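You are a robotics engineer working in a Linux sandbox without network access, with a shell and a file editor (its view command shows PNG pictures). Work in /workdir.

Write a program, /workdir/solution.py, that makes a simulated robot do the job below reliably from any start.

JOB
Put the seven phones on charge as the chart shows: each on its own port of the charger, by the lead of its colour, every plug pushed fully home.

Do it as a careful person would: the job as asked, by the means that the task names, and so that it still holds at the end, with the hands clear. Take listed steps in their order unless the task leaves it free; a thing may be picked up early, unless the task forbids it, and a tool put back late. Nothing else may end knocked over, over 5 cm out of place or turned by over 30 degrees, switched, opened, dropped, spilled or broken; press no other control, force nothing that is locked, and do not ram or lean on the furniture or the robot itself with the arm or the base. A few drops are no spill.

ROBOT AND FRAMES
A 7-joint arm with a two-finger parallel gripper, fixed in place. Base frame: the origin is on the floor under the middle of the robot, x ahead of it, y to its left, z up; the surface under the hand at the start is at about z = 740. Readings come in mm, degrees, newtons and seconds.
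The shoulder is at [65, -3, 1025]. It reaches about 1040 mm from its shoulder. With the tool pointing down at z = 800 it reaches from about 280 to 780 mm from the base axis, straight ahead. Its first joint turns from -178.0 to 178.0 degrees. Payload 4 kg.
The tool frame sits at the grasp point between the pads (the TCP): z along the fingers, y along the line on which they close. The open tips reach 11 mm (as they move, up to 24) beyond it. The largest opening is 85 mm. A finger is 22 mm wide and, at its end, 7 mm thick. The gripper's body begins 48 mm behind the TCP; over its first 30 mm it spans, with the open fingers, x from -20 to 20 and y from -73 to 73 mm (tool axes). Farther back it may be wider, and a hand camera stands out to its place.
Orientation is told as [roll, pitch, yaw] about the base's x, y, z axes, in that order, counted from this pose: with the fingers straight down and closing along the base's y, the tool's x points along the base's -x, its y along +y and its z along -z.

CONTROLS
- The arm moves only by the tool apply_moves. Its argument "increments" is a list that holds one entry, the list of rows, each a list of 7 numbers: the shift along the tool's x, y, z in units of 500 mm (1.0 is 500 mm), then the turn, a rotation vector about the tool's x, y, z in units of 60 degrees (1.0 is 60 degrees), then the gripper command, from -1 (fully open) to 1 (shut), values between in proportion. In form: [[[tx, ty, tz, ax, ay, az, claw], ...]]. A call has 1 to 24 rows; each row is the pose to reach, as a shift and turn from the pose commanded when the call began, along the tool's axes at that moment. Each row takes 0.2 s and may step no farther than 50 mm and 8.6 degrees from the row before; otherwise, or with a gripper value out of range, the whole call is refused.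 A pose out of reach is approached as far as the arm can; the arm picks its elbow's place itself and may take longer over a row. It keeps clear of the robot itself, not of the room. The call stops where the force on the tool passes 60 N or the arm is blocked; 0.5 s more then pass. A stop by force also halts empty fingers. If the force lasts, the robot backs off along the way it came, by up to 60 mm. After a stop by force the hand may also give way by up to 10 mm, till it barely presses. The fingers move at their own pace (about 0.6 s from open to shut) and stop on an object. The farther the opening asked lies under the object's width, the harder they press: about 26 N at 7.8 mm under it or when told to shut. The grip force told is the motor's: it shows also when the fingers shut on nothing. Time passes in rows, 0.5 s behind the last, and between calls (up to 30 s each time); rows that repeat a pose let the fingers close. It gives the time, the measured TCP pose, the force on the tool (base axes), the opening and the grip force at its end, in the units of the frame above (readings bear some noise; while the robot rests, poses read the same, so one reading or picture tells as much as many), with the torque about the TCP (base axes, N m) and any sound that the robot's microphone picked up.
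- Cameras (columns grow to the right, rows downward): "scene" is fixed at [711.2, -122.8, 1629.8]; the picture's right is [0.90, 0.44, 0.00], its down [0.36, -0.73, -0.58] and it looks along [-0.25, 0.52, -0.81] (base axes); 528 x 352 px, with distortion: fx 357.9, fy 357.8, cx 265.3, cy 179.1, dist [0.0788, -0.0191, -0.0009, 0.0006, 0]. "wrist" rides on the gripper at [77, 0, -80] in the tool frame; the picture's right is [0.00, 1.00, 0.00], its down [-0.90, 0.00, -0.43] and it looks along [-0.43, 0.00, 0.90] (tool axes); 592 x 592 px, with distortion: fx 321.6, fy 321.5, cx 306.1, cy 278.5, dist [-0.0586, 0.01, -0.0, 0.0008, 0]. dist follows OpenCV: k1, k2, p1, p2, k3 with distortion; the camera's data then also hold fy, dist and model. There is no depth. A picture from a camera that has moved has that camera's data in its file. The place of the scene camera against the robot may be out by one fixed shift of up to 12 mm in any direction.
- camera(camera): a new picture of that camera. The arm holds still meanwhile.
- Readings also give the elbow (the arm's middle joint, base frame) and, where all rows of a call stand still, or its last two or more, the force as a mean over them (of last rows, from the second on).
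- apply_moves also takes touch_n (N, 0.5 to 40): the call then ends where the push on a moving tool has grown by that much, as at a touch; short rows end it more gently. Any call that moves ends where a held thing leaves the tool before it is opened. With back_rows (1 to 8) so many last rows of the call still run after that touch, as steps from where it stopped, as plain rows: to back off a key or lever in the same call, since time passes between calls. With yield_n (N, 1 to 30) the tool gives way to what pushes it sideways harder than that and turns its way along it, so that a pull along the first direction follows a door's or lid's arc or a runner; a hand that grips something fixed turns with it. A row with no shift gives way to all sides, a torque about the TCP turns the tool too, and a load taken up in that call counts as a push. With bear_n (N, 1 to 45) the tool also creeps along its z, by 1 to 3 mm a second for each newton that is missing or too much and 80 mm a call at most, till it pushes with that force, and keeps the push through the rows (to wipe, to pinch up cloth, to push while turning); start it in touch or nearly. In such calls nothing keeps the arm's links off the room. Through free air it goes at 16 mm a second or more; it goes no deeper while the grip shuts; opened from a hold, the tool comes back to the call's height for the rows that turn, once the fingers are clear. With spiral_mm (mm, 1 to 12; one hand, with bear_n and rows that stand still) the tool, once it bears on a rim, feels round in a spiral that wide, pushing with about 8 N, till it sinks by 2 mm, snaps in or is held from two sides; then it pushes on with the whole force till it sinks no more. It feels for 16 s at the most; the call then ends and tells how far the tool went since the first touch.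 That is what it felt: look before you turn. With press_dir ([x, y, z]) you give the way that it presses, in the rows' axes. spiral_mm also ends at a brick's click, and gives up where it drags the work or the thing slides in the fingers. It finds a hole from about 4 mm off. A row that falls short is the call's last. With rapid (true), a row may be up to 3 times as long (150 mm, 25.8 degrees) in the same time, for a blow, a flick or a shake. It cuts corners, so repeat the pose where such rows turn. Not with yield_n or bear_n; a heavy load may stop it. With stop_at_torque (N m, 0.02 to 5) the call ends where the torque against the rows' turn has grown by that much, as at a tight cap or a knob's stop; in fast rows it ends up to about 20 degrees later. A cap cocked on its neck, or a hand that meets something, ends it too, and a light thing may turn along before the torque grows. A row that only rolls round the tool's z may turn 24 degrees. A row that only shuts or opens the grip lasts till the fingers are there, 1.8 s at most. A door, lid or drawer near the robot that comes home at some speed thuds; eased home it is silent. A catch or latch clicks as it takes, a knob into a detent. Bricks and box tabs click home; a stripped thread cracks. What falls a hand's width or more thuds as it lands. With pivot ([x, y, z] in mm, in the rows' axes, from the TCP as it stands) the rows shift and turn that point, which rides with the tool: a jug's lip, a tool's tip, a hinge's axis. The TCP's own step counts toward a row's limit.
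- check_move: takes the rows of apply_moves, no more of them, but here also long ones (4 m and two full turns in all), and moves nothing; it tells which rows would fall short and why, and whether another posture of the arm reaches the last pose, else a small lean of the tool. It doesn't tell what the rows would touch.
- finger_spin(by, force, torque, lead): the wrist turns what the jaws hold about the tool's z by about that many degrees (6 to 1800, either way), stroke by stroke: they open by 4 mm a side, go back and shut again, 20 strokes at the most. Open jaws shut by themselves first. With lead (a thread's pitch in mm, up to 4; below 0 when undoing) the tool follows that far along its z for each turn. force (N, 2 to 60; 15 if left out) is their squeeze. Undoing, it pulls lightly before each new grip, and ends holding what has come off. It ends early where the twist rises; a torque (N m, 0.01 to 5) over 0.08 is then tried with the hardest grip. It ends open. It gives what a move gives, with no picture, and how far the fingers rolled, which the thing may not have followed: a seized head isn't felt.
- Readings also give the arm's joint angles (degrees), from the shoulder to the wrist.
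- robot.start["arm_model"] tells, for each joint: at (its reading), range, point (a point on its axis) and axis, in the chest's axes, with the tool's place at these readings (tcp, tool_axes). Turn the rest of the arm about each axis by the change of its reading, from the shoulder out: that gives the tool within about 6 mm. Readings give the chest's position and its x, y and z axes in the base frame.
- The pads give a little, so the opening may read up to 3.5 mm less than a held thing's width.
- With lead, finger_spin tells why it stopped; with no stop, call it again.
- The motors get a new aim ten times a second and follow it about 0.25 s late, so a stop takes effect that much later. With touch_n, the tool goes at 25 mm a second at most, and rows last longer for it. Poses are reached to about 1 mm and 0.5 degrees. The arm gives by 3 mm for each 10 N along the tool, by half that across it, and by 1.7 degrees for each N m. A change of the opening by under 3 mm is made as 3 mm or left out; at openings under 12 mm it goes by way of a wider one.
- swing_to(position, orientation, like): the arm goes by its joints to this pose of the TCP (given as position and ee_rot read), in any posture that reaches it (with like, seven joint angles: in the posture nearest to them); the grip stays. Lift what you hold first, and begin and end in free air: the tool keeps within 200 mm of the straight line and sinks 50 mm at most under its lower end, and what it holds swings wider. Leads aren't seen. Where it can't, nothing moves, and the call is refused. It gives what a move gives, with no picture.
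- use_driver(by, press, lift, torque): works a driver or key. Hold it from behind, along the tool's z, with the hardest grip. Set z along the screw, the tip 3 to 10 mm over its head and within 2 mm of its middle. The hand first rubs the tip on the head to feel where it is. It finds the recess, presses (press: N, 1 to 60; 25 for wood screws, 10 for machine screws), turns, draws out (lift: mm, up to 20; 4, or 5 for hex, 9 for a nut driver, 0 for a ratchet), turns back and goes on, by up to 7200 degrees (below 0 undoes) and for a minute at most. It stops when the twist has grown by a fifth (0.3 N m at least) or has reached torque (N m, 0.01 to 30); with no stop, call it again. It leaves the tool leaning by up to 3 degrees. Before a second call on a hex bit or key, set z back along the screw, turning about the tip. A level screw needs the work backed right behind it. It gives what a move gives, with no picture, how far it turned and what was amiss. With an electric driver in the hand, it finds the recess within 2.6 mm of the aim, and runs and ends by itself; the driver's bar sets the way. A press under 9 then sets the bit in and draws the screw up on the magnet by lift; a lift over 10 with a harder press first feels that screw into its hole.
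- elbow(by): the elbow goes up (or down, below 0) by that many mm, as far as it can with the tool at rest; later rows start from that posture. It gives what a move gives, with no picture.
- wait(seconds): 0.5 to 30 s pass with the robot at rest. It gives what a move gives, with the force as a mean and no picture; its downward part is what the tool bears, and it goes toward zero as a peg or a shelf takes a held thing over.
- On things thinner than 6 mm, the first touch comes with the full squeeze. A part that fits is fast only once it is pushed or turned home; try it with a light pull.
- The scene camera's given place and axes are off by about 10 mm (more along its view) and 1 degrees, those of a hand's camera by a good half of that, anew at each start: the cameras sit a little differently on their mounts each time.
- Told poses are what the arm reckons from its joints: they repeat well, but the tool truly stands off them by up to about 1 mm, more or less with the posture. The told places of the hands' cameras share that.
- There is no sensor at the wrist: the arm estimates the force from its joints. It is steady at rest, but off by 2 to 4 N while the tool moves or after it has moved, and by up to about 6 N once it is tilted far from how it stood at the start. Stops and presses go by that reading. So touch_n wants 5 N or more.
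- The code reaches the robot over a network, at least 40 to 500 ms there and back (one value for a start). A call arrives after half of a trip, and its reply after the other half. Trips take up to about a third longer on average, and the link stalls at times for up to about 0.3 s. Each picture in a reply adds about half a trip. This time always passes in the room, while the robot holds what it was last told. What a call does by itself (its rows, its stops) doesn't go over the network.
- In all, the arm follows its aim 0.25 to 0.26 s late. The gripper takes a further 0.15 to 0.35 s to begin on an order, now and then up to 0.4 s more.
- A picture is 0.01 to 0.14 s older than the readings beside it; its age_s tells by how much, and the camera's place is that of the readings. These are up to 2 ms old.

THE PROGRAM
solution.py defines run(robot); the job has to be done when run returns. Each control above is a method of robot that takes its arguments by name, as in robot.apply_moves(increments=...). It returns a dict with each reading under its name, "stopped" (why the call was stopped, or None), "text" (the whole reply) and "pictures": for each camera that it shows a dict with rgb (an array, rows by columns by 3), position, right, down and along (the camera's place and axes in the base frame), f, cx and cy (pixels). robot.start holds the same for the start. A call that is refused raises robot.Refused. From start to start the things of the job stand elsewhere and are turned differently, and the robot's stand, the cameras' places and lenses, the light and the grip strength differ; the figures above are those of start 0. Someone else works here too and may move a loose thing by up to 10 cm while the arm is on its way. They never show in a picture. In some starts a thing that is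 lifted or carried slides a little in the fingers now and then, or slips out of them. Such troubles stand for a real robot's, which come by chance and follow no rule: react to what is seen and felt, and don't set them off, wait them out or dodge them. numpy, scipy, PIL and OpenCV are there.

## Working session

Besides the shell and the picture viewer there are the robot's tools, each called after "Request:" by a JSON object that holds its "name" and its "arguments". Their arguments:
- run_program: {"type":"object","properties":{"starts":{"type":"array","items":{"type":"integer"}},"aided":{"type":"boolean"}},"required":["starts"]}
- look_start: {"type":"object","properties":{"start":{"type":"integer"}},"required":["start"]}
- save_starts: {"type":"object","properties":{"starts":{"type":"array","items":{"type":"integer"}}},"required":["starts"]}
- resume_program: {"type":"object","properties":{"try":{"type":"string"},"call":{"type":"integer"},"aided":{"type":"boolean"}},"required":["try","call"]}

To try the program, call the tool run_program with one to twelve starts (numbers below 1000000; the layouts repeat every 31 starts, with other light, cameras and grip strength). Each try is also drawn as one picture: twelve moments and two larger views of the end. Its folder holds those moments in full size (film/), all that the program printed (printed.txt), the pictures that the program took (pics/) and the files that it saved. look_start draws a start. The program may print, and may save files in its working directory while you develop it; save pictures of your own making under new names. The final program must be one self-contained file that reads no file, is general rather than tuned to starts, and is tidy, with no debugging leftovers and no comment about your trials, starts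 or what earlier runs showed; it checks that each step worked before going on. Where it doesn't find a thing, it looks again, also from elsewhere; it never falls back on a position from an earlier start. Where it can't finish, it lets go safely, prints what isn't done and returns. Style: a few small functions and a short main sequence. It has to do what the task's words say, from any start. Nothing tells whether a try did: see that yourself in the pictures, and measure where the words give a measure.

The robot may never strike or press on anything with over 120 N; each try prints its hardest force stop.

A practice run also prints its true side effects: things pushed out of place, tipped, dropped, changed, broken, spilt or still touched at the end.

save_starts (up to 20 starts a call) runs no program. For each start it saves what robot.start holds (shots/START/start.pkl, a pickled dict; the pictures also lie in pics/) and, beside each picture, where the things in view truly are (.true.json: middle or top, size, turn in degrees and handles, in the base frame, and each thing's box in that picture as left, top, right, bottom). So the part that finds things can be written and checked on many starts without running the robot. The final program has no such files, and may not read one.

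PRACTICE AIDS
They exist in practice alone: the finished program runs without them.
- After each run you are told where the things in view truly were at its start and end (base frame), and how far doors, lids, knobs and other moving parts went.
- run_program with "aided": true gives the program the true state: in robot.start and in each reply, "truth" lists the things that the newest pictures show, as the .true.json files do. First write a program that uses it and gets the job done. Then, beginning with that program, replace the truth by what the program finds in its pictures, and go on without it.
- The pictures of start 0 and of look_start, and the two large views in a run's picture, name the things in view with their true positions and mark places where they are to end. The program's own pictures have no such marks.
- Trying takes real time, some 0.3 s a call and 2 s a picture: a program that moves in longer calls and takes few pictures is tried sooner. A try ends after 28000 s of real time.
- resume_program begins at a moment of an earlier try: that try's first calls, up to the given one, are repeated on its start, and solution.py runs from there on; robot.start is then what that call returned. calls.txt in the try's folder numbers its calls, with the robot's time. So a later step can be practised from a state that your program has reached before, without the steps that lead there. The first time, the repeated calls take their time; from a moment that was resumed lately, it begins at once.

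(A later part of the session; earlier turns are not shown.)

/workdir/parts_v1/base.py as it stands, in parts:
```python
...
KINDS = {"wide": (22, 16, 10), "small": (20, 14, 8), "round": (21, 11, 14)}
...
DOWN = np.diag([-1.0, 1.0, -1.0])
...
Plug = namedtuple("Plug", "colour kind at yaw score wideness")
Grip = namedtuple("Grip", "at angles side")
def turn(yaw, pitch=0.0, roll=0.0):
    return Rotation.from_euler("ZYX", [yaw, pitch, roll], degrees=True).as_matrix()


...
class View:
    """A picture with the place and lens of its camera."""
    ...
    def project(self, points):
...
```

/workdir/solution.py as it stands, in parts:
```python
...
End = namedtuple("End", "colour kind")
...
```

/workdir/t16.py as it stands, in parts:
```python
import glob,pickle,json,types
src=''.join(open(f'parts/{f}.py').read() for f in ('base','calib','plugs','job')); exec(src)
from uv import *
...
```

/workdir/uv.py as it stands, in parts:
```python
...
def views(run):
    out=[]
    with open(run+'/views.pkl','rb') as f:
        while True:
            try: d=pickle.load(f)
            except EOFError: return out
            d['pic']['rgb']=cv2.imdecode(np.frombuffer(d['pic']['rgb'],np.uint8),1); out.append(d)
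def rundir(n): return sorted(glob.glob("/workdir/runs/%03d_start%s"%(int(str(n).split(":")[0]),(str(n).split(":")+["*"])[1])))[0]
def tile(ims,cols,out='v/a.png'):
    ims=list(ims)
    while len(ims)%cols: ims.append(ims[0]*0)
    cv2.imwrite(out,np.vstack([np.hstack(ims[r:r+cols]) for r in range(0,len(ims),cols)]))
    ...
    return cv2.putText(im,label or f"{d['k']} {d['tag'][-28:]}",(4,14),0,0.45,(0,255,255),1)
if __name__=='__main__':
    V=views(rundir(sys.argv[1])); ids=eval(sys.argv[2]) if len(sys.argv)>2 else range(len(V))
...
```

```bash
cd /workdir && cat > ls.py <<'E'
import sys,re
from uv import rundir
# compact log: one line per attempt, with picture numbers
L=open(rundir(sys.argv[1])+'/moves.txt').read().split('\n'); out=[];cur=''
a,b=(int(sys.argv[2]),int(sys.argv[3])) if len(sys.argv)>3 else (0,10**6)
short=lambda s:re.sub(r'\s+',' ',re.sub(r'(\.\d)\d+',r'\1',s)).replace('[ ','[').replace(' ]',']')
n=0
for l in L:
    m=re.match(r'(\d+) PIC (\d+) (.*)',l)
    if m: n=int(m[1]); cur+=f' P{m[2]}'; continue
    m=re.match(r'(\d+) t',l)
    if m:
        n=int(m[1])
        if 'out of reach' in l: cur+=' !reach'
        if 'thud' in l: cur+=' !thud'
        if 'left' in l or 'slip' in l: cur+=' !slip'
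        continue
    if not l.startswith('#'): continue
    l=l[2:]; w=l.split()
    if not w: continue
    if w[0]=='bring': out.append((n,cur)); cur=f'{n} {w[1]} {w[2]} {"plug" if w[3]=="True" else "park"} '+short(' '.join(w[4:])).replace('. ',' ').replace('.]',']')
    elif w[0]=='seen':
        f=re.findall(r"\('(\w+)', array\(\[\s*(\S+?)\s*,\s*(\S+?)\s*\]\), (\S+), (\S+), (\S+)\)",l)
        cur+=' {'+w[1][:2]+' '+';'.join(f'{k[0]} {float(x):.0f},{float(y):.0f},{yaw} {s}' for k,x,y,yaw,s,wd in f[:3])+'}'
    elif w[0]=='way':
        v=re.findall(r'-?\d+\.\d*',l)
        if float(v[-2])>0.005: cur+=f' way({float(v[0]):.0f},{float(v[1]):.0f} {v[-2]}>{v[-1]})'
    elif w[0]=='down':
        v=list(map(float,re.findall(r'-?\d+\.\d*',l)))
        if max(map(abs,v[:3]))>1.5: cur+=f' DOWN{v[:3]}'
    elif w[0]=='shut': cur+=f' w{w[-2]}'
    elif w[0] in('lined','tried','pushed','felt'):
        v=list(map(float,re.findall(r'-?\d+\.\d*',l)))
        if w[0]=='lined':
            if max(abs(v[1]),abs(v[2]-.5))>1: cur+=f' L{v[:3]}'
        else: cur+=f' {w[0][0].upper()}{v[0]:.1f}'+('*' if 'snap' in l else '')+(f'(w{v[6]})' if v[6]<8 else '')
    elif w[0]=='set': cur+=' SET' if w[2]=='True' else ' LOST'
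    elif w[0]=='socket':
        if w[1]=='white' and w[2]=='small': out.append((n,cur)); cur=f'{n} CHECK'
        cur+=f' {w[1][:2]}{w[2][0]} {w[3]}/{w[4]}'
    elif w[0] in('coarse','station'): cur+=' '+short(l)
out.append((n,cur))
for n,c in out:
    if a<=n<=b: print(c[:330])
E
python ls.py 12:11; python ls.py 12:5
```

```text
 P0 coarse [460. 517. 45.5] [473. 523. 47.] 0.8 P1 P2 P3 P4 P5 P6 P7 P8 station [463.4 518.7 45.] 0.5 [8.5 -0.9 -5.4 -0.2 0.3 0.2] 322 {ye w -131,139,-4 1.21;r -125,183,-4 1.13} {bl w -108,-269,-1 1.22;s -107,-313,-1 1.2} {gr w -71,-144,-27 1.22;r -91,-184,-23 1.03} {or w -142,-32,-1 1.22;s -205,66,73 1.1} {bl w -59,45,-24 1.21;
18 white small plug [50 -20 0] P9 {wh s -170,321,3 1.15;w -168,277,4 1.13} w13.7 P10 T-2.8* P-1.0
38 white wide park [49 0 0] P11 {wh w -150,278,-60 1.12}
40 white wide park [-15 0 0] P12 {wh w -151,277,-59 1.16} w16.5 SET
55 yellow round plug [41 -10 0] P13 {ye w -131,140,-5 1.2;r -125,184,-7 1.08} w11.2 P14 T-3.1 P1.2*
75 yellow wide park [40 0 0] P15 {ye w -119,134,-46 1.15}
77 yellow wide park [-1 0 0] P16 {ye w -119,134,-45 1.18} w16.8 SET
91 blue small plug [24 0 0] P17 {bl w -60,45,-24 1.19;s -40,84,-23 1.16} w13.7 P18 T-5.5 P1.6*
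113 orange wide plug [44 0 0] P19 {or w -142,-33,-2 1.24;s -204,67,73 1.13} w16.5 P20 T-4.5 P1.0*
133 black wide park [44 0 0] P21 {bl w -107,-268,0 1.22;s -106,-312,0 1.03}
135 black small plug [-315 0 0] P22 {bl s -106,-313,0 1.17;w -107,-269,1 0.86} w13.7 P23 T-1.5 P1.7*
157 green round plug [-338 0 0] P24 {gr r -91,-184,-22 1.12;w -71,-144,-28 1.09} way(0,0 0.01>0.01) w10.9 P25 T-1.2* P1.0
178 green wide park [-343 0 0] P26 {gr w -61,-146,20 1.13}
180 green wide park [-295 0 0] P27 {gr w -61,-145,19 1.19} way(0,24 0.073>0.0) w16.8 SET
195 orange small plug [-242 0 0] P28 {or s -198,68,126 0.79}
197 orange small plug [-189 0 0] P29 {or s -201,68,126 1.01} way(-5,12 0.062>0.004) DOWN[0.52, 1.23, 5.53]
207 orange small plug [-189 0 0] P30 {or s -186,80,118 0.92}
209 orange small plug [-197 0 0] P31 {or s -185,79,118 0.94} way(0,-16 0.076>0.0) w13.7 P32 T-3.0* P-0.5
231 blue wide plug [21 0 0] P33 {bl w -54,42,-27 1.22} way(-0,16 0.062>0.001) w16.5 P34 T-3.7 P0.9*
256 red wide park [56 0 0] P35 {re w -86,269,11 1.25;s -92,313,8 0.93}
258 red small plug [53 -10 0] P36 {re w -87,269,11 1.21;s -93,313,9 1.17} way(-0,-8 0.062>0.003) w13.7 P37 T-2.0* P-0.2
280 yellow wide plug [45 0 0] P38 {ye w -51,181,-17 1.2} way(-15,4 0.049>0.004) w16.5 P39 T-4.3 P0.7*
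303 red wide plug [56 0 0] P40 {re w -50,255,-4 1.22}
305 red wide plug [41 0 0] P41 {re w -51,255,-3 1.28} way(-15,4 0.04>0.0) w16.5 P42 T-4.0 P0.6*
326 white wide plug [45 0 0] P43 {wh w -74,338,-21 1.16}
328 white wide plug [24 0 0] P44 {wh w -74,339,-20 1.18} way(-5,-0 0.018>0.009) w16.5 P45 T-9.4 F-1.0 P-0.9 SET
354 white wide plug [45 0 0] P46 {wh w -89,349,6 1.19} way(0,0 0.014>0.014) w16.5 P47 T-4.8 P-0.0*
375 green wide plug [45 0 0] P48 {gr w -53,-184,3 1.21} way(-10,4 0.035>0.01) w16.5 P49 T-4.3 P0.7*
396 black wide plug [46 0 0] P50 {bl w -82,-247,30 1.11}
398 black wide plug [-285 0 0] P51 {bl w -82,-247,30 0.73} way(-5,-24 0.083>0.001) w16.5 P52 T-6.0 P0.1* P53 P54 P55 P56 P57
434 CHECK whs 0.84/1.0 whw 1.14/0.75 res 0.99/0.5 rew 1.04/-0.5 yer 0.84/-0.25 yew 0.98/-0.75 bls 1.05/-0.25 blw 0.95/-0.5 ors 0.87/-0.0 orw 1.0/-0.75 grr 1.07/-0.5 grw 1.14/-1.0 bls 0.7/-0.25 blw 0.42/-0.5
 P0 coarse [454. 529. 43.5] [467. 519. 46.5] 0.8 P1 P2 P3 P4 P5 P6 P7 P8 station [462.6 519.9 44.9] 0.6 [4.0 -1.7 -4.0 0.2 -0.0 -0.0] 363 {ye w -101,95,16 1.2;r -113,138,17 1.12} {gr w -63,-155,-19 1.19;r -76,-196,-19 0.93} {bl w -93,-10,8 1.21;s -98,34,8 1.01} {re w -132,212,21 1.23;s -146,253,23 1.09} {or w -119,-70,7 1.2;s -1
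18 white small plug [40 -20 0] P9 {wh s -52,386,-4 1.13;w -57,342,-6 1.11} w13.5 P10 T-4.3 P-0.1*
37 white wide park [39 -10 0] P11 {wh w -57,342,-5 1.16} w16.4 SET
51 red small plug [68 -10 0] P12 {re w -131,212,21 1.19;s -146,253,21 1.16} w13.5 P13 T-1.5* P0.4
73 red wide park [66 0 0] P14 {re w -111,204,-50 1.13}
75 red wide park [-5 0 0] P15 {re w -111,204,-48 1.26} w16.9 SET
88 yellow round plug [62 -10 0] P16 {ye w -101,95,17 1.2;r -112,137,15 1.03} w11.2 P17 T-2.1 P0.9*
107 yellow wide park [62 0 0] P18 {ye w -90,96,-43 1.18}
109 yellow wide park [2 0 0] P19 {ye w -90,95,-43 1.21} w16.9 SET
122 blue small plug [53 0 0] P20 {bl w -93,-11,8 1.21;s -98,33,8 1.17} w13.5 P21 T-2.4 P0.9*
142 blue wide plug [53 0 0] P22 {bl w -85,-7,-46 1.06}
144 blue wide plug [-1 0 0] P23 {bl w -85,-8,-44 1.2} w16.4 P24 T-8.0 F-1.5 P-1.1 SET
166 blue wide plug [44.9 0 0] P25 {bl w -49,10,-33 1.11}
168 blue wide plug [12 0 0] P26 {bl w -49,9,-33 1.22} w16.4 P27 T-4.1 P0.7*
189 orange wide plug [52 0 0] P28 {or w -118,-71,7 1.24;s -112,-115,8 1.1} w16.4 P29 T-1.1 P1.4*
210 black wide park [25 0 0] P30 {bl w -62,-277,-20 1.24;s -75,-319,-19 1.08}
212 black small plug [-334 0 0] P31 {bl s -75,-318,-19 1.24;w -61,-276,-17 0.98} w13.5 P32 T-1.1 P2.1*
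235 green round plug [-334 0 0] P33 {gr w -63,-154,-19 1.13;r -77,-196,-19 1.13} way(0,0 0.011>0.011) w10.9 P34 T-2.6 P1.4*
254 green wide park [-334 0 0] P35 {gr w -47,-162,-23 1.21}
256 green wide park [-338 0 0] P36 {gr w -47,-162,-23 1.26} way(0,-16 0.086>0.001) w16.9 SET
271 orange small plug [-307 0 0] P37 {or s -85,-180,-44 0.9}
273 orange small plug [1 0 0] P38 {or s -87,-180,-42 1.09} way(-0,-12 0.078>0.004) DOWN[0.96, 0.08, 5.59]
286 orange small plug [3 0 0] P39 {or s -67,-169,-46 1.06}
288 orange small plug [-1 0 0] P40 {or s -68,-169,-42 1.13} way(-5,-12 0.078>0.002) DOWN[0.2, 0.76, 5.46]
298 orange small plug [3 0 0] P41 {or s -53,-159,-45 1.08}
300 orange small plug [0 0 0] P42 {or s -53,-159,-43 1.11} way(0,-16 0.087>0.0) DOWN[-0.16, -0.45, 5.32]
310 orange small plug [2 0 0] P43 {or s -43,-146,-40 0.89}
312 orange small plug [5 0 0] P44 {or s -43,-146,-40 0.85} way(-0,16 0.104>0.0) w13.5 P45 T-2.8 P0.5*
331 yellow wide plug [44.9 0 0] P46 {ye w -53,182,-3 1.16} way(-15,4 0.076>0.009) w16.4 P47 T-4.2 P0.5*
354 red wide plug [44.9 0 0] P48 {re w -55,266,-5 1.26} way(-15,4 0.036>0.001) w16.4 P49 T-4.1 P1.2*
376 white wide plug [44.9 0 0] P50 {wh w -73,339,-21 1.09}
378 white wide plug [24 0 0] P51 {wh w -73,338,-21 1.17} way(-10,0 0.016>0.005) w16.4 P52 T-4.6 P0.3*
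397 green wide plug [44.9 0 0] P53 {gr w -23,-192,-32 1.1}
399 green wide plug [28 -10 0] P54 {gr w -24,-193,-32 1.22}
401 green wide plug [13 -25 0] P55 {gr w -24,-193,-32 1.19;r -42,-186,157 0.71} way(5,-0 0.029>0.021) w16.4 SET
415 green wide plug [44.9 0 0] P56 {gr w -46,-183,-23 1.14}
417 green wide plug [22 0 0] P57 {gr w -47,-184,-24 1.23} way(-15,-4 0.073>0.002) w16.4 P58 T-4.3 P1.3*
438 black wide plug [28 0 0] P59 {bl w -61,-277,-19 1.22} way(-5,4 0.009>0.003) w16.4 P60 T-3.3 P1.1* P61 P62 P63 P64 P65
469 CHECK whs 0.86/1.0 whw 1.19/1.0 res 1.04/1.0 rew 1.17/-0.5 yer 0.94/0.25 yew 1.02/-0.75 bls 1.11/-0.0 blw 0.85/-0.75 ors 1.06/-0.0 orw 1.1/-1.0 grr 0.96/-0.25 grw 1.15/-0.5 bls 0.65/-0.5 blw 0.3/-0.25 P66 P67 P68 P69 {bl w -45,-152,152 1.02;s -22,-31,-170 1.0;s -49,250,-146 0.97}
477 black wide plug [-163 0 0] P70 {bl } P71 P72 P73 P74 {bl } P75 P76 P77 P78 {bl } P79 P80 P81 P82 {bl s -144,-198,-80 0.7}
506 black wide plug None
506 black small plug [-35 -10 0] P83 {bl } P84 P85 P86 P87 {bl } P88 P89 P90 P91 {bl w -13,-10,174 0.81} P92 P93 P94 P95 {bl s -12,42,172 0.85}
535 black small plug None P96 P97 P98 P99 P100
545 CHECK whs 0.87/1.25 whw 1.19/1.0 res 1.02/0.25 rew 1.14/-0.5 yer 0.95/-0.25 yew 1.02/-0.75 bls 1.14/-0.25 blw 0.84/-0.5 ors 1.07/-0.0 orw 1.09/-0.75 grr 0.96/-0.25 grw 1.15/-0.75 bls 0.64/-0.75 blw 0.29/-0.25 P101 P102 P103 P104 {bl } P105 P106 P107 P108 {bl w -12,-11,174 0.8}
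561 black wide plug None P109 P110 P111 P112 P113
571 CHECK whs 0.88/1.25 whw 1.19/1.0 res 1.03/0.75 rew 1.13/-0.25 yer 0.92/-0.0 yew 1.02/-0.75 bls 1.13/-0.25 blw 0.85/-0.5 ors 1.04/-0.0 orw 1.11/-1.0 grr 0.96/-0.25 grw 1.16/-0.5 bls 0.66/-0.5 blw 0.3/-0.5 P114 P115 P116 P117 {bl } P118 P119 P120 P121 {bl w -12,-11,173 0.82}
```

```bash
cd /workdir && python ls.py 12:10 0 640 | cut -c1-230; python ls.py 12:2 0 560 | cut -c1-230
```

```text
 P0 coarse [617. 141. -3.] [644. 138. -1.5] 0.8 P1 P2 P3 P4 P5 P6 P7 P8 station [644.6 140.3 0.] 0.5 [-0.8 2.1 0.1 0.2 -0.0 0.0] 285 {bl w -82,28,29 1.21;s -102,67,30 1.14} {or w -53,-51,-2 1.26;s -56,-94,-6 1.19} {gr w -69,-190,1
18 white small plug [-11 -20 0] P9 {wh s -87,384,-10 1.15;w -96,340,-12 1.05} w13.5 P10 T-3.3 P0.2*
40 white wide park [-12 0 0] P11 {wh w -93,338,-19 1.18}
42 red small plug [-9 -10 0] P12 {re w -133,245,-8 1.26;s -126,289,-7 1.25} w13.5 P13 T-3.2 P0.1*
63 red wide park [-8 0 0] P14 {re w -119,230,-52 1.24}
65 red wide park [-52 0 0] P15 {re w -120,230,-52 1.28} w16.5 SET
78 yellow round plug [-12 0 0] P16 {ye w -125,144,-10 1.25;r -117,188,-9 1.17} w11.2 P17 L[-15.76, -1.26, 0.72] T-4.0 P1.2*
100 yellow wide park [-10 0 0] P18 {ye w -111,134,-53 1.23}
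102 yellow wide park [-53 0 0] P19 {ye w -111,133,-53 1.2} w16.8 SET
116 blue small plug [30 0 0] P20 {bl w -81,28,29 1.22;s -102,67,29 1.21} w13.5 P21 T-4.1 P0.6*
137 orange wide plug [-2 0 0] P22 {or w -52,-48,-29 1.28;s -59,-92,-24 1.25}
139 orange wide plug [-29 0 0] P23 {or w -52,-48,-29 1.23;s -60,-93,-25 1.1} w16.5 P24 T-5.3 P0.3*
157 green wide park [18 0 0] P25 {gr w -70,-189,18 1.23;r -59,-232,25 0.99}
159 green round plug [-335 0 0] P26 {gr r -58,-232,22 1.13;w -70,-188,17 1.1} w11.2 P27 T-5.3 P1.2*
182 black wide park [-390 0 0] P28 {bl s -80,-335,-28 1.14;w -56,-296,-30 1.14} w16.5 SET
197 black small plug [-388 0 0] P29 {bl s -80,-334,-30 1.28;w -57,-268,-10 0.69} w13.5 P30 T-2.1 P1.4*
217 orange small plug [-385 0 0] P31 {or s -58,-92,-28 1.24}
219 orange small plug [-28 0 0] P32 {or s -59,-92,-26 1.27} way(0,0 0.011>0.011) w13.5 P33 T-3.9 P-0.2*
241 blue wide plug [29 0 0] P34 {bl w -22,12,3 1.08}
243 blue wide plug [3 -10 0] P35 {bl w -23,12,5 1.17} way(-0,4 0.047>0.009) w16.5 SET
258 blue wide plug [0 0 0] P36 {bl w -56,-5,6 1.22} way(-15,8 0.168>0.001) w16.5 P37 T-8.8 F-4.1 P-3.9 SET
284 blue wide plug [-0 0 0] P38 {bl w -53,-4,9 1.21} way(-15,8 0.184>0.002) DOWN[1.41, -0.1, 4.37]
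294 blue wide plug [9 0 0] P39 {bl w -52,-11,2 1.23} way(-0,16 0.104>0.001) w0.0
306 blue wide plug [2 0 0] P40 {bl w -52,-46,-22 0.95}
308 blue wide plug [-22 0 0] P41 {bl w -52,-46,-22 0.92} way(-5,-16 0.09>0.004) w0.0
319 blue wide plug [-22 0 0] P42 {bl w -48,-7,-3 1.23}
321 blue wide plug [-3 0 0] P43 {bl w -48,-7,-1 1.21} way(-0,16 0.187>0.001) DOWN[0.3, 1.26, 5.06]
331 blue wide plug [-1 0 0] P44 {bl w -50,-30,-11 1.02}
333 blue wide plug [-11 0 0] P45 {bl w -51,-30,-12 1.11} way(-15,8 0.162>0.002) w0.0
344 blue wide plug [-12 0 0] P46 {bl w -42,-57,-27 0.89}
346 blue wide plug [-27 0 0] P47 {bl w -42,-57,-27 0.86} way(0,-20 0.109>0.001) DOWN[-0.18, 0.84, 4.79]
356 blue wide plug [-27 0 0] P48 {bl w -44,-48,-26 0.97} way(-5,-16 0.124>0.006) DOWN[-0.06, -0.59, 5.1]
366 blue wide plug [-26 0 0] P49 {bl w -42,-27,-9 0.97}
368 blue wide plug [-9 0 0] P50 {bl w -42,-27,-11 0.96} way(-15,8 0.193>0.005) w1.5
379 blue wide plug [-11 0 0] P51 {bl w -28,-56,-16 1.06}
381 blue wide plug [-16 -10 0] P52 {bl w -28,-56,-17 1.07} way(-15,-24 0.089>0.001) DOWN[-0.51, -1.14, 6.84]
391 blue wide plug [-17 -10 0] P53 {bl w -26,-44,-19 1.03} way(-10,-28 0.077>0.002) DOWN[-1.79, 2.05, 0.08] w0.0
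404 blue wide plug [-19 -10 0] P54 {bl s -26,-8,-10 0.94}
406 blue wide plug [-10 -10 0] P55 {bl w -26,-8,-8 0.93} way(-25,-24 0.064>0.001) DOWN[0.44, 1.59, 7.2]
416 blue wide plug [-8 -10 0] P56 {bl w -24,18,6 1.04}
418 blue wide plug [6 -10 0] P57 {bl w -24,17,6 1.05} way(5,-0 0.069>0.051) w16.8 SET
433 blue wide plug [0 0 0] P58 {bl w -46,1,0 1.06}
435 yellow wide plug [0 0 0] P59 {ye w -56,184,-5 1.2} way(-15,-4 0.049>0.001) w16.5 P60 T-5.2 P-0.0*
457 red wide plug [0 0 0] P61 {re w -55,264,-5 1.28} way(-15,4 0.038>0.0) w16.8 P62 T-7.4 P-0.6*
477 white wide plug [-19 0 0] P63 {wh w -86,329,-31 1.18} way(-15,-4 0.028>0.0) w16.8 P64 T-5.1 P-0.2*
498 green wide plug [17 0 0] P65 {gr w -58,-180,10 1.24} way(-15,4 0.03>0.001) w16.5 P66 T-5.2 P0.0*
517 black wide plug [-10 0 0] P67 {bl w -29,-260,150 0.77}
519 black wide plug [-30 -20 0] P68 {bl } P69 P70 P71 P72 {bl s -45,-0,0 0.99} {bl w -30,-259,162 0.86}
529 black wide plug [-183 0 -8] P73 {bl } P74 P75 P76 P77 {bl s -45,-1,1 0.97} {bl w -30,-260,162 0.85}
542 black wide plug [-183 0 -8] P78 {bl } P79 P80 P81 P82 {bl s -45,-0,0 0.99} {bl w -29,-260,162 0.86}
555 black wide plug [-18 -10 0] P83 {bl w -33,-258,163 0.71}
557 black wide plug [-182 0 0] P84 {bl } P85 P86 P87 P88 {bl s -45,-0,0 0.99} {bl w -30,-260,162 0.83}
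570 black wide plug [-183 0 -8] P89 {bl } P90 P91 P92 P93 {bl s -45,-1,0 0.98} {bl w -30,-260,149 0.89}
583 black wide plug [-31 -20 0] P94 {bl } P95 P96 P97 P98 {bl s -45,-1,0 0.99} {bl w -30,-260,161 0.85}
593 black wide plug [-184 0 -8] P99 {bl } P100 P101 P102 P103 {bl s -45,-1,0 0.98} {bl w -30,-260,161 0.83}
606 black wide plug [-184 0 -8] P104 {bl } P105 P106 P107 P108 {bl s -45,-1,-1 0.98} {bl w -30,-259,163 0.88}
619 black wide plug [-182 0 -8] P109 {bl } P110 P111 P112 P113 {bl s -45,-1,0 0.98} {bl w -30,-260,162 0.85}
 P0 coarse [397. 509. 43.5] [407. 519. 43.] 0.8 P1 P2 P3 P4 P5 P6 P7 P8 station [393.9 520.7 45.1] 0.4 [6.7 0.6 -0.3 -0.0 0.5 -0.6] 262 {re w -64,215,-4 1.22;s -55,257,-4 1.09} {ye r -73,167,-14 1.13;w -84,129,-19 1.12;r -99,130,1
18 red small plug [41 -10 0] P9 {re w -64,215,-4 1.19;s -55,257,-4 1.12} w13.7 P10 T-3.1 P1.0*
37 red wide park [41 0 0] P11 {re w -61,213,-1 1.22} w16.3 SET
52 yellow round plug [31 0 0] P12 {ye w -83,129,-25 1.2;r -78,185,-33 1.05}
54 yellow round plug [12 0 0] P13 {ye w -84,128,-25 1.14;r -78,185,-33 1.13} w10.7 P14 T-1.5 P1.6*
75 yellow wide park [20 0 0] P15 {ye w -83,129,-26 1.17} w16.6 SET
90 blue small plug [43 -10 0] P16 {bl w -46,-14,-35 1.19;s -20,22,-35 0.88} w13.7 SET
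105 blue small plug [45.1 0 0] P17 {bl w -46,-15,-30 1.04;s -60,144,30 1.02}
107 blue small plug [75 0 0] P18 {bl w -46,-15,-31 1.16;s -60,144,29 1.12} w13.7 P19 T-1.1 P1.5*
129 blue wide plug [14 0 0] P20 {bl w -46,-14,-31 1.16} w16.3 P21 T-3.0 P1.6*
147 orange wide plug [32 0 0] P22 {or w -126,-56,-15 1.21;s -136,-99,-14 1.07} w16.3 P23 T-9.4 F-1.6 P-1.2 SET
172 orange wide plug [45.1 0 0] P24 {or w -57,-28,-17 1.23;s -124,-114,-54 1.14} w16.3 P25 T-4.0 P1.5*
193 black small plug [12 0 0] P26 {bl w -117,-243,-32 1.18;s -142,-279,-32 1.13} w13.7 P27 T-2.0* P-0.3
213 black wide park [13 0 0] P28 {bl w -97,-238,26 0.85}
215 black wide park [-289 0 0] P29 {bl } P30 P31 P32 P33 {re w -24,259,0 1.18} {ye w -53,181,-1 1.27} {wh w -60,433,-26 0.98;s -40,472,-26 0.9} {gr w -53,-179,0 1.15;r -52,-223,-1 0.99} {bl w -98,-238,28 1.09} {or s -122,-116,-50 
228 black wide park [-287 0 0] P34 {bl } P35 P36 P37 P38 {re w -24,259,0 1.19} {ye w -53,181,-2 1.27} {wh w -60,433,-25 1.03;s -40,472,-25 0.92} {gr w -52,-179,1 1.14;r -51,-223,-1 0.99} {bl w -97,-238,28 1.11} {or s -122,-116,-51
238 black wide park [-287 0 0] P39 {bl } P40 P41 P42 P43 {re w -24,260,0 1.18} {ye w -53,181,-2 1.27} {wh w -60,433,-25 0.99;s -40,472,-26 0.88} {gr w -52,-178,1 1.15;r -51,-223,-1 1.0} {bl w -97,-238,28 1.11} {or s -122,-116,-51 
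248 black wide park [-287 0 0] P44 {bl } P45 P46 P47 P48 {re w -24,259,-1 1.2} {ye w -53,181,-1 1.26} {wh w -60,433,-25 1.02;s -40,472,-25 0.92} {gr w -52,-179,0 1.13;r -51,-223,0 0.99} {bl w -97,-238,29 1.11} {or s -122,-116,-50 
258 black wide park [-286 0 0] P49 {bl } P50 P51 P52 P53 {re w -24,260,0 1.19} {ye w -53,181,-2 1.27} {wh w -60,433,-25 1.02;s -40,472,-27 0.91} {gr w -52,-178,1 1.14;r -51,-222,-1 1.0} {bl w -97,-238,28 1.12} {or s -122,-116,-51 
268 black wide park [-287 0 0] P54 {bl } P55 P56 P57 P58 {re w -24,260,-1 1.18} {ye w -53,181,-1 1.27} {wh w -60,433,-25 1.03;s -40,472,-25 0.93} {gr w -52,-179,0 1.16;r -52,-223,-1 1.0} {bl w -97,-238,28 1.13} {or s -122,-116,-51
278 black wide park [-287 0 0] P59 {bl } P60 P61 P62 P63 {re w -24,259,0 1.2} {ye w -53,181,-1 1.27} {wh w -60,433,-25 0.99;s -40,472,-27 0.9} {gr w -52,-178,1 1.13;r -51,-223,-1 0.98} {bl w -97,-238,28 1.12} {or s -122,-116,-51 1
288 black wide park [-287 0 0] P64 {bl } P65 P66 P67 P68 {re w -24,260,0 1.19} {ye w -53,181,-1 1.27} {wh w -60,433,-25 1.03;s -40,472,-25 0.93} {gr w -52,-178,0 1.15;r -52,-223,-1 0.99} {bl w -97,-238,28 1.11} {or s -122,-116,-51
298 black wide park [-287 0 0] P69 {bl } P70 P71 P72 P73 {re w -24,259,0 1.2} {ye w -53,181,-1 1.27} {wh w -60,433,-25 1.0;s -40,472,-26 0.93} {gr w -52,-178,0 1.14;r -51,-223,0 0.98} {bl w -97,-238,28 1.1} {or s -122,-116,-50 1.1
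308 black wide park [-287 0 0] P74 {bl } P75 P76 P77 P78 {re w -24,259,-1 1.2} {ye w -53,181,-2 1.27} {wh w -60,433,-24 1.03;s -40,472,-26 0.92} {gr w -53,-178,0 1.13;r -51,-223,-1 0.99} {bl w -97,-238,28 1.14} {or s -122,-116,-51
318 black wide park [-287 0 0] P79 {bl } P80 P81 P82 P83 {re w -24,260,-1 1.2} {ye w -53,181,-2 1.27} {wh w -60,433,-25 1.01;s -40,472,-26 0.91} {gr w -52,-179,0 1.12;r -51,-223,-1 1.0} {bl w -97,-238,28 1.12} {or s -122,-116,-50 
328 green round plug [-316 0 0] P84 {gr w -53,-178,0 1.13;r -52,-222,0 1.12} way(-10,-28 0.314>0.004) w11.1 P85 T-0.0* P0.2
348 green wide park [-315 0 0] P86 {gr w -52,-178,0 1.17}
350 orange small plug [-5 0 0] P87 {or s -122,-116,-51 1.19} w13.7 P88 T-4.0 P0.5*
374 white wide park [35 -25 0] P89 {wh w -60,431,-25 1.07;s -39,471,-26 0.9} way(0,12 0.015>0.0) w16.3 SET
390 white small plug [49 -30 0] P90 {wh s -39,466,14 1.11;w -74,349,-6 0.93} way(-0,4 0.007>0.003) w13.7 P91 T-2.6 P1.4*
410 yellow wide plug [43 0 0] P92 {ye w -54,181,-3 1.18} way(-15,8 0.051>0.001) w16.3 P93 T-3.5 P1.1*
432 red wide plug [44 -10 0] P94 {re w -24,251,29 1.17}
434 red wide plug [74 -20 0] P95 {re w -24,252,28 1.15} way(-0,4 0.014>0.0) DOWN[-4.34, 2.92, 4.46]
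444 red wide plug [73 -20 0] P96 {re w -22,253,34 1.15} w16.6 SET
458 red wide plug [45.1 0 0] P97 {re w -32,273,25 1.13}
460 red wide plug [70 -10 0] P98 {re w -33,274,23 1.16} way(-0,16 0.091>0.003) w16.3 SET
475 red wide plug [45.1 0 0] P99 {re w -34,270,26 1.12}
477 red wide plug [71 -10 0] P100 {re w -34,271,24 1.1} way(-0,16 0.081>0.004) w16.3 P101 T-5.1 P-2.7 SET
501 red wide plug [45.1 0 0] P102 {re w -19,237,45 0.84}
503 red wide plug [60 -35 -8] P103 {re w -19,238,42 0.69} w17.0 SET
517 red wide plug [45.1 0 0] P104 {re w -43,268,19 0.98}
519 red wide plug [64 0 0] P105 {re w -44,270,11 0.92} way(-5,4 0.017>0.004) DOWN[-0.29, -0.43, 4.72]
529 red wide plug [56 0 0] P106 {re w -36,262,21 1.01} way(-5,-24 0.047>0.0) w0.0
```

```bash
cd /workdir && awk '$1>=273 && $1<=286 || /^#/ && f {print} {f=($1>=273 && $1<=286)}' runs/012_start5/moves.txt | cut -c1-150 | sed 's/J\[.*//' ; grep -n -m1 -A16 "tried \[-8" runs/012_start5/moves.txt | cut -c1-330; python uv.py 12:5 "[37,38,39,40,42,44,24,27]" "crop=(150,450,130,430),S=1.4,cols=4"
```

```text
273 PIC 37 spread_out/bring/hover
#  seen orange [('small', array([ -85.43, -179.64]), -44, 0.9, -0.22)]
274 t449.1 n3 [467.1, 321.1, 928.5] [-0.4, -1.1, 53.0] F[-0.7, -2.4, -0.7] T[0.23, -0.02, -0.04] w85.3 g0.0 
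275 t454.1 n22 [466.9, 321.3, 928.5] [-0.2, 0.9, -145.3] F[1.8, 0.4, 0.9] T[-0.22, 0.35, -0.09] w85.3 g0.0 
276 t458.8 n20 [467.2, 321.1, 928.3] [0.5, -0.9, 1.2] F[0.4, -1.9, 1.1] T[0.12, 0.12, -0.05] w85.3 g0.0 
277 t460.2 n4 [526.8, 331.5, 837.0] [0.3, -0.6, 1.1] F[0.1, -0.4, -1.0] T[-0.02, 0.13, 0.03] w85.3 g0.1 
278 PIC 38 spread_out/bring/hover
#  seen orange [('small', array([ -86.58, -180.01]), -42, 1.09, -0.38)]
279 t462.5 n1 [526.9, 331.5, 837.3] [0.4, -0.6, 1.1] F[0.2, 0.0, -1.3] T[-0.05, 0.12, 0.01] w0.0 g25.3 
280 t463.6 n2 [527.9, 318.0, 809.7] [0.3, -0.6, 3.0] F[0.0, -0.7, 1.6] T[-0.04, 0.12, -0.08] w0.0 g24.8 
281 t465.6 n6 [528.0, 319.1, 774.9] [0.2, -0.6, 3.0] F[-0.1, -0.1, 2.1] T[-0.07, 0.04, -0.01] w0.0 g25.1 
282 t466.8 n3 [527.6, 331.0, 775.1] [0.3, -0.6, 3.0] F[-0.2, -2.4, 0.1] T[0.26, 0.05, 0.08] w0.0 g25.1 
283 t468.3 n1 [527.0, 330.6, 774.6] [0.3, -0.6, 3.0] F[-0.1, -1.8, -0.2] T[0.2, -0.02, 0.12] w22.1 g0.0 
284 t469.8 n3 [527.0, 330.5, 773.0] [0.6, -0.7, 3.0] F[-0.3, -1.1, 2.0] T[0.16, 0.17, 0.07] w22.1 g0.5 
#  down [0.96 0.08 5.59] [-0.3, -1.1, 2.0]
285 t471.0 n3 [527.2, 330.5, 773.1] [0.6, -0.7, 3.0] F[-0.6, -1.1, 1.8] T[0.14, 0.14, 0.07] w22.1 g0.1 
286 t472.8 n6 [526.8, 330.8, 844.5] [0.6, -0.8, 3.0] F[0.6, -0.3, 1.0] T[-0.09, 0.17, -0.04] w22.1 g0.2 
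# bring orange small True [3. 0. 0.]
```

View /workdir/v/a.png

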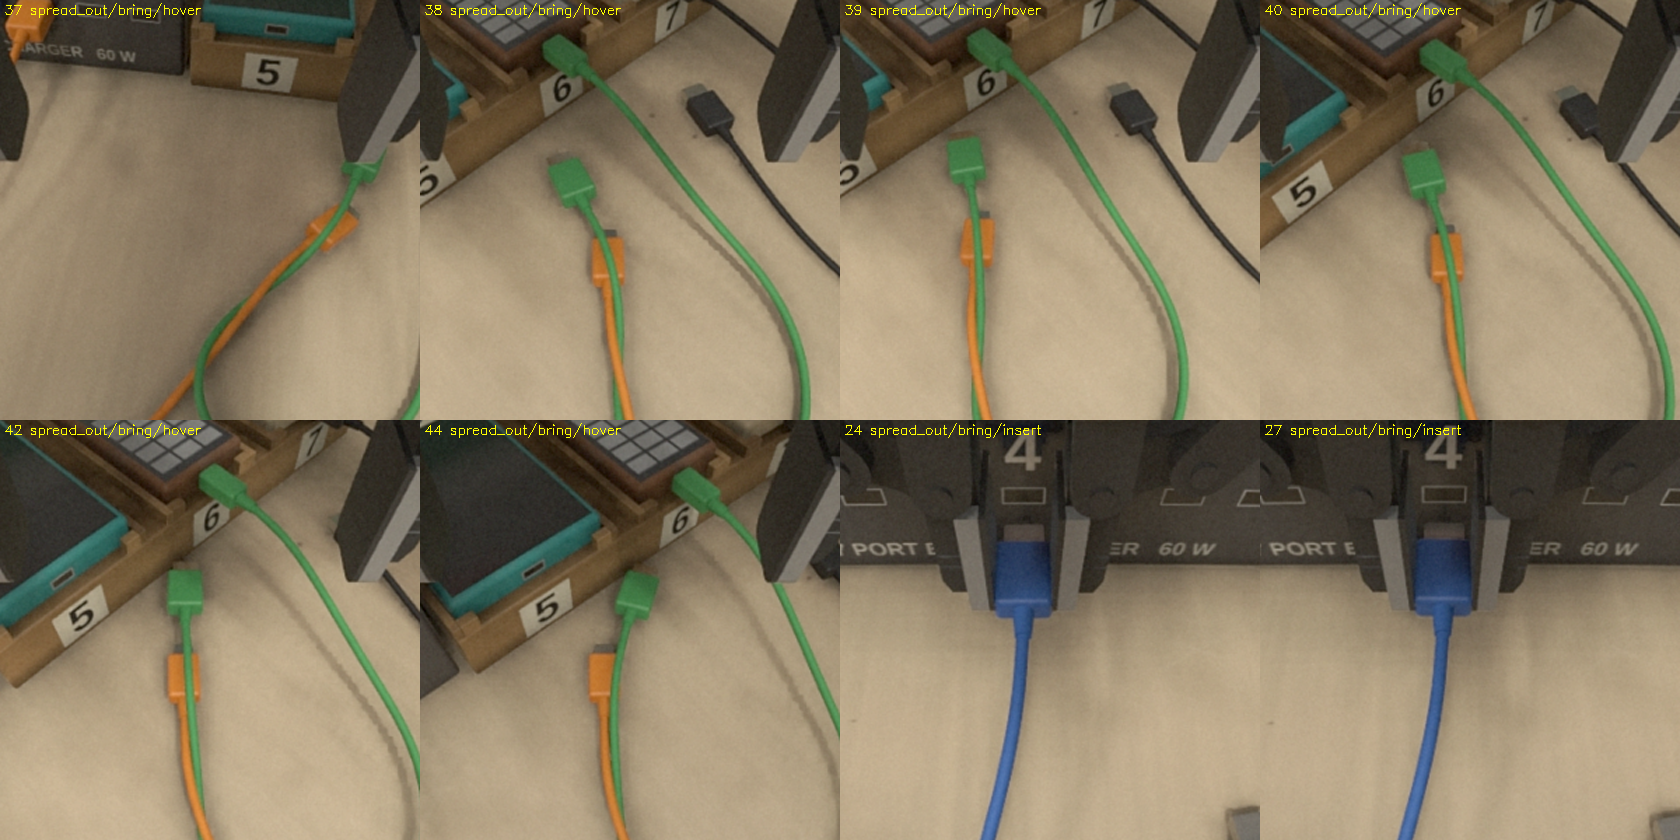

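```bash
cd /workdir && python uv.py 12:10 "[34,36,37,38,39,40,43,45,29,67,68,73]" "crop=(150,450,130,430),S=1.4,cols=4"; grep -n -m1 -B3 -A22 "tried \[-8" runs/012_start10/log.txt | cut -c1-250;  grep -m1 -B3 -A20 "felt" runs/012_start5/log.txt | cut -c1-250 | grep -v -E "^(joint|elbow|chest)"
```

```text
114- down [-0.08  0.59  0.26] [1.0, 1.8, -1.7]
115- shut [0.22 0.29 0.36] 16.5 27.0
116-  lined [-12.19   0.8    0.26] [ 1.  -0.2 -1.4] 16.5  
117:  tried [-8.79 -0.    0.96] [-1.9 -2.6 -2. ] 16.5  stopped in row 6: the force on the tool changed by as much a
118-  felt [-4.09 -1.1   2.56] [-1.7 -0.7 -2.5] 16.5  stopped in row 3: it sank and bears again, or is held from t
119-t: 441.2
120-position: [627.8, 139.0, 804.6]
121-ee_rot: [0.5, 4.5, 2.1]
122-wrist_force: [-1.7, -0.7, -2.5]
123-mean force: [-8.03, 0.02, -0.45]
124-wrist_torque: [-0.09, -0.09, -0.11]
125-gripper_width: 16.5
126-grip_force: 26.8
127-joint angles: [-1.3, 57.9, -31.7, 66.6, 27.1, 67.0, 151.9]
128-elbow: [413.9, -15.0, 1251.0]
129-joints allow a turn about the tool's z of: [360.0, -30.0]
130-the tool went since the first touch: [4.2, -1.3, 1.8]
131-chest position: [-0.0, 0.1, 1024.7]
132-chest axes: [[1.0, 0.0, 0.0], [0.0, 1.0, -0.0001], [0.0, 0.0001, 1.0]]
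133-stopped in row 3: it sank and bears again, or is held from two sides; the commanded pose is now the measured one
134-  pushed [-3.89 -1.    2.66] [-3.4 -1.2 -0.6] 16.5  stopped in row 7: the force on the tool changed by as much a
135- set down True [ 1.31  0.6  -0.04]
136-bring blue wide True [-0.  0.  0.]
137- seen blue [('wide', array([-53.25,  -3.5 ]), 9, 1.21, 0.35)]
138- way [-15.   8.   0.] 0.184 0.002
139- down [ 1.41 -0.1   4.37] [0.5, 0.3, 0.9]
 shut [0.24 0.64 0.02] 16.4 30.4
  lined [-12.06  -0.24   0.74] [-1.48 -2.76  0.8 ] 16.4  
  tried [-7.96 -0.38 -0.36] [-0.35 -2.05 -0.6 ] 16.4  stopped in row 5: the force on the tool changed by as much a
  felt [-1.53 -0.01  0.64] [-1.91 -0.5  -0.1 ] 16.4  stopped in row 3: it sank and bears again, or is held from t
t: 267.7
position: [452.1, 508.8, 802.0]
ee_rot: [0.3, 3.3, 44.3]
wrist_force: [-1.0, -1.7, -0.1]
mean force: [-6.65, -7.13, 0.99]
wrist_torque: [0.09, 0.03, -0.06]
gripper_width: 16.4
grip_force: 30.8
the tool went since the first touch: [2.4, 2.9, 1.0]
stopped in row 3: it sank and bears again, or is held from two sides; the commanded pose is now the measured one
  pushed [-1.1  -0.15  0.84] [-3.75 -0.22  0.7 ] 16.4  stopped in row 7: the force on the tool changed by as much a
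 set down True [ 0.03  0.4  -0.16]
bring blue wide True [44.9  0.   0. ]
 seen blue [('wide', array([-48.53,   9.82]), -33, 1.11, 0.12)]
bring blue wide True [12.  0.  0.]
```

View /workdir/v/a.png

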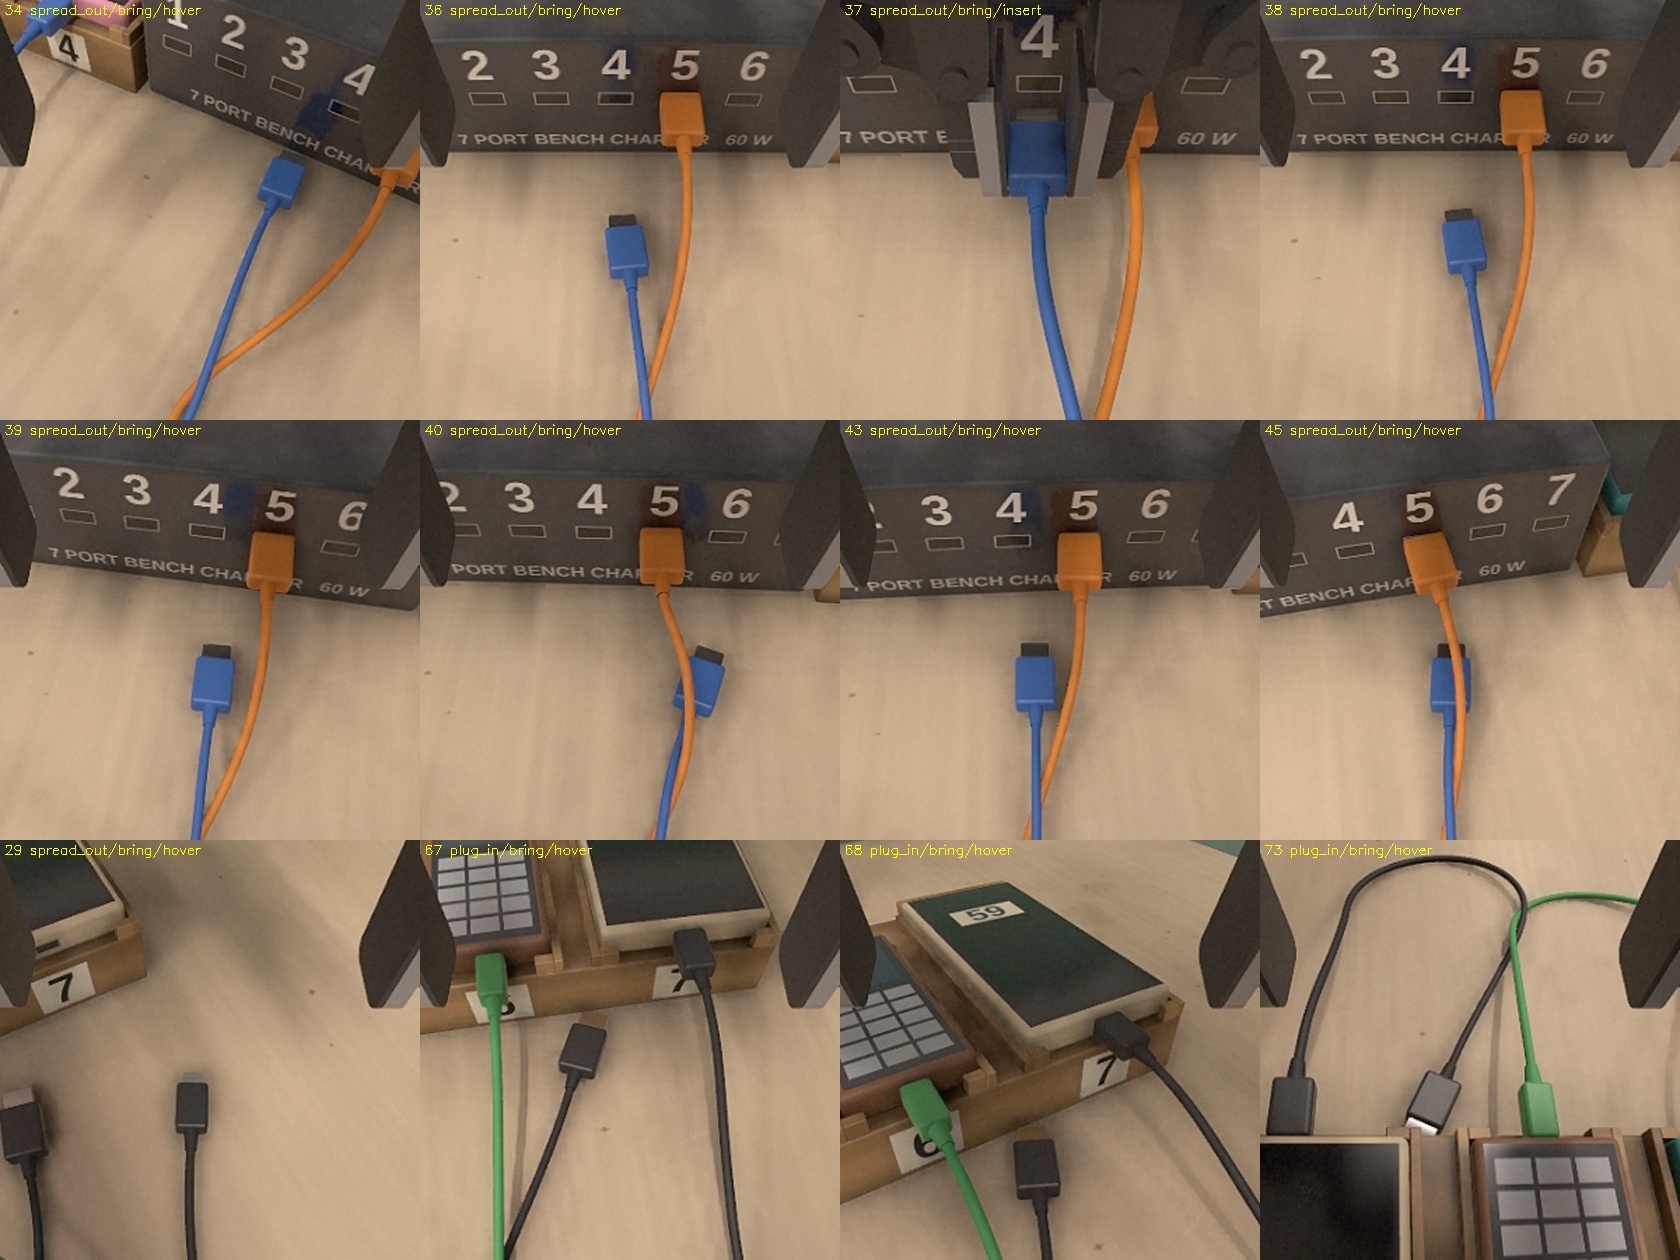

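```bash
cd /workdir && cat > inh.py <<'E'
import glob,pickle,json,types,re
src=''.join(open(f'parts/{f}.py').read() for f in ('base','calib','plugs','job')); exec(src)
from uv import *
def inhand(runs):
    out=[]
    for r in runs:
        txt=open(r+'/moves.txt').read()
        for d in views(r):
            if not d['tag'].endswith('insert'): continue
            seg=txt[txt.index(f"{d['call']} PIC {d['k']} "):]; seg=seg[:seg.index('# bring')] if '# bring' in seg else seg
            g=lambda t:(lambda m:m and list(map(float,re.findall(r'-?\d+\.\d*',m[1])))[:3])(re.search(r'#   %s (.*)'%t,seg))
            n=d['note']; plug=Plug(End(*n['plug'][0]),*n['plug'][1:]); grip=Grip(*n['grip']); v=View(d['pic'],n['mount'])
            R=turn(*grip.angles)@DOWN
            out.append(dict(r=r[5:],k=d['k'],v=v,plug=plug,grip=grip,station=n['station'],at=v.hand+v.hand_axes@R.T@(plug.at-grip.at),axes=v.hand_axes@R.T@turn(plug.yaw),L=g('lined'),T=g('tried'),snap='snap' in seg))
    return out
if __name__=='__main__':
    A=[a for a in inhand(sorted(glob.glob('runs/012*'))) if a['T']]
    W=[a for a in A if a['plug'].end.kind==sys.argv[1]]
    W.sort(key=lambda a:a['T'][0]); print(len(W),[(a['T'][0],int(a['snap'])) for a in W])
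    ims=[]
    for a in W[:16]+W[-24::3]:
        v=a['v']; L,Wd,t=KINDS[a['plug'].end.kind]; S=3; c=v.project(a['at']+a['axes']@[2,0,0])
        im=cv2.resize(cv2.getRectSubPix(v.rgb[:,:,::-1].copy(),(70,130),tuple(map(float,c))),None,fx=S,fy=S,interpolation=cv2.INTER_CUBIC)
        im=(255*(im/255.)**.7).astype(np.uint8)
        for x,z,w in ((-L/2,-4.5,Wd),(-L/2,4.5,Wd),(L/2,4.5,Wd),(L/2+t,2.25,12)):
            for s in (-1,1):
                q=(v.project(a['at']+np.array([[x,s*w/2,z],[x,s*(w/2+3),z]])@a['axes'].T)-c+[35,65])*S
                cv2.line(im,*map(tuple,q.astype(int).tolist()),(0,255,255),1)
        im=cv2.flip(im,-1)
        cv2.putText(im,f"{a['r'][9:]}:{a['k']} T{a['T'][0]:.1f} {'*'*a['snap']}",(2,12),0,.45,(255,255,255)); cv2.putText(im,f"y{a['L'][1]:.1f} z{a['L'][2]:.1f}",(2,28),0,.45,(255,255,255)); ims.append(im)
    tile(ims,8)
E
python inh.py wide
```

```text
54 [(-9.47, 0), (-9.44, 0), (-9.38, 0), (-9.17, 0), (-8.79, 0), (-8.44, 0), (-8.35, 0), (-8.31, 0), (-8.24, 0), (-7.96, 0), (-7.61, 1), (-7.59, 0), (-7.39, 1), (-7.21, 0), (-6.51, 0), (-5.95, 1), (-5.86, 1), (-5.84, 0), (-5.34, 1), (-5.23, 1), (-5.19, 1), (-5.1, 1), (-5.06, 0), (-4.77, 1), (-4.77, 1), (-4.56, 1), (-4.51, 0), (-4.48, 1), (-4.48, 1), (-4.46, 1), (-4.45, 1), (-4.35, 1), (-4.35, 1), (-4.3, 1), (-4.29, 1), (-4.28, 1), (-4.22, 1), (-4.21, 1), (-4.16, 1), (-4.14, 1), (-4.13, 1), (-4.12, 1), (-4.04, 1), (-4.03, 0), (-3.95, 1), (-3.74, 1), (-3.73, 0), (-3.67, 1), (-3.62, 1), (-3.57, 1), (-3.51, 1), (-3.29, 1), (-2.95, 1), (-1.14, 1)]
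```

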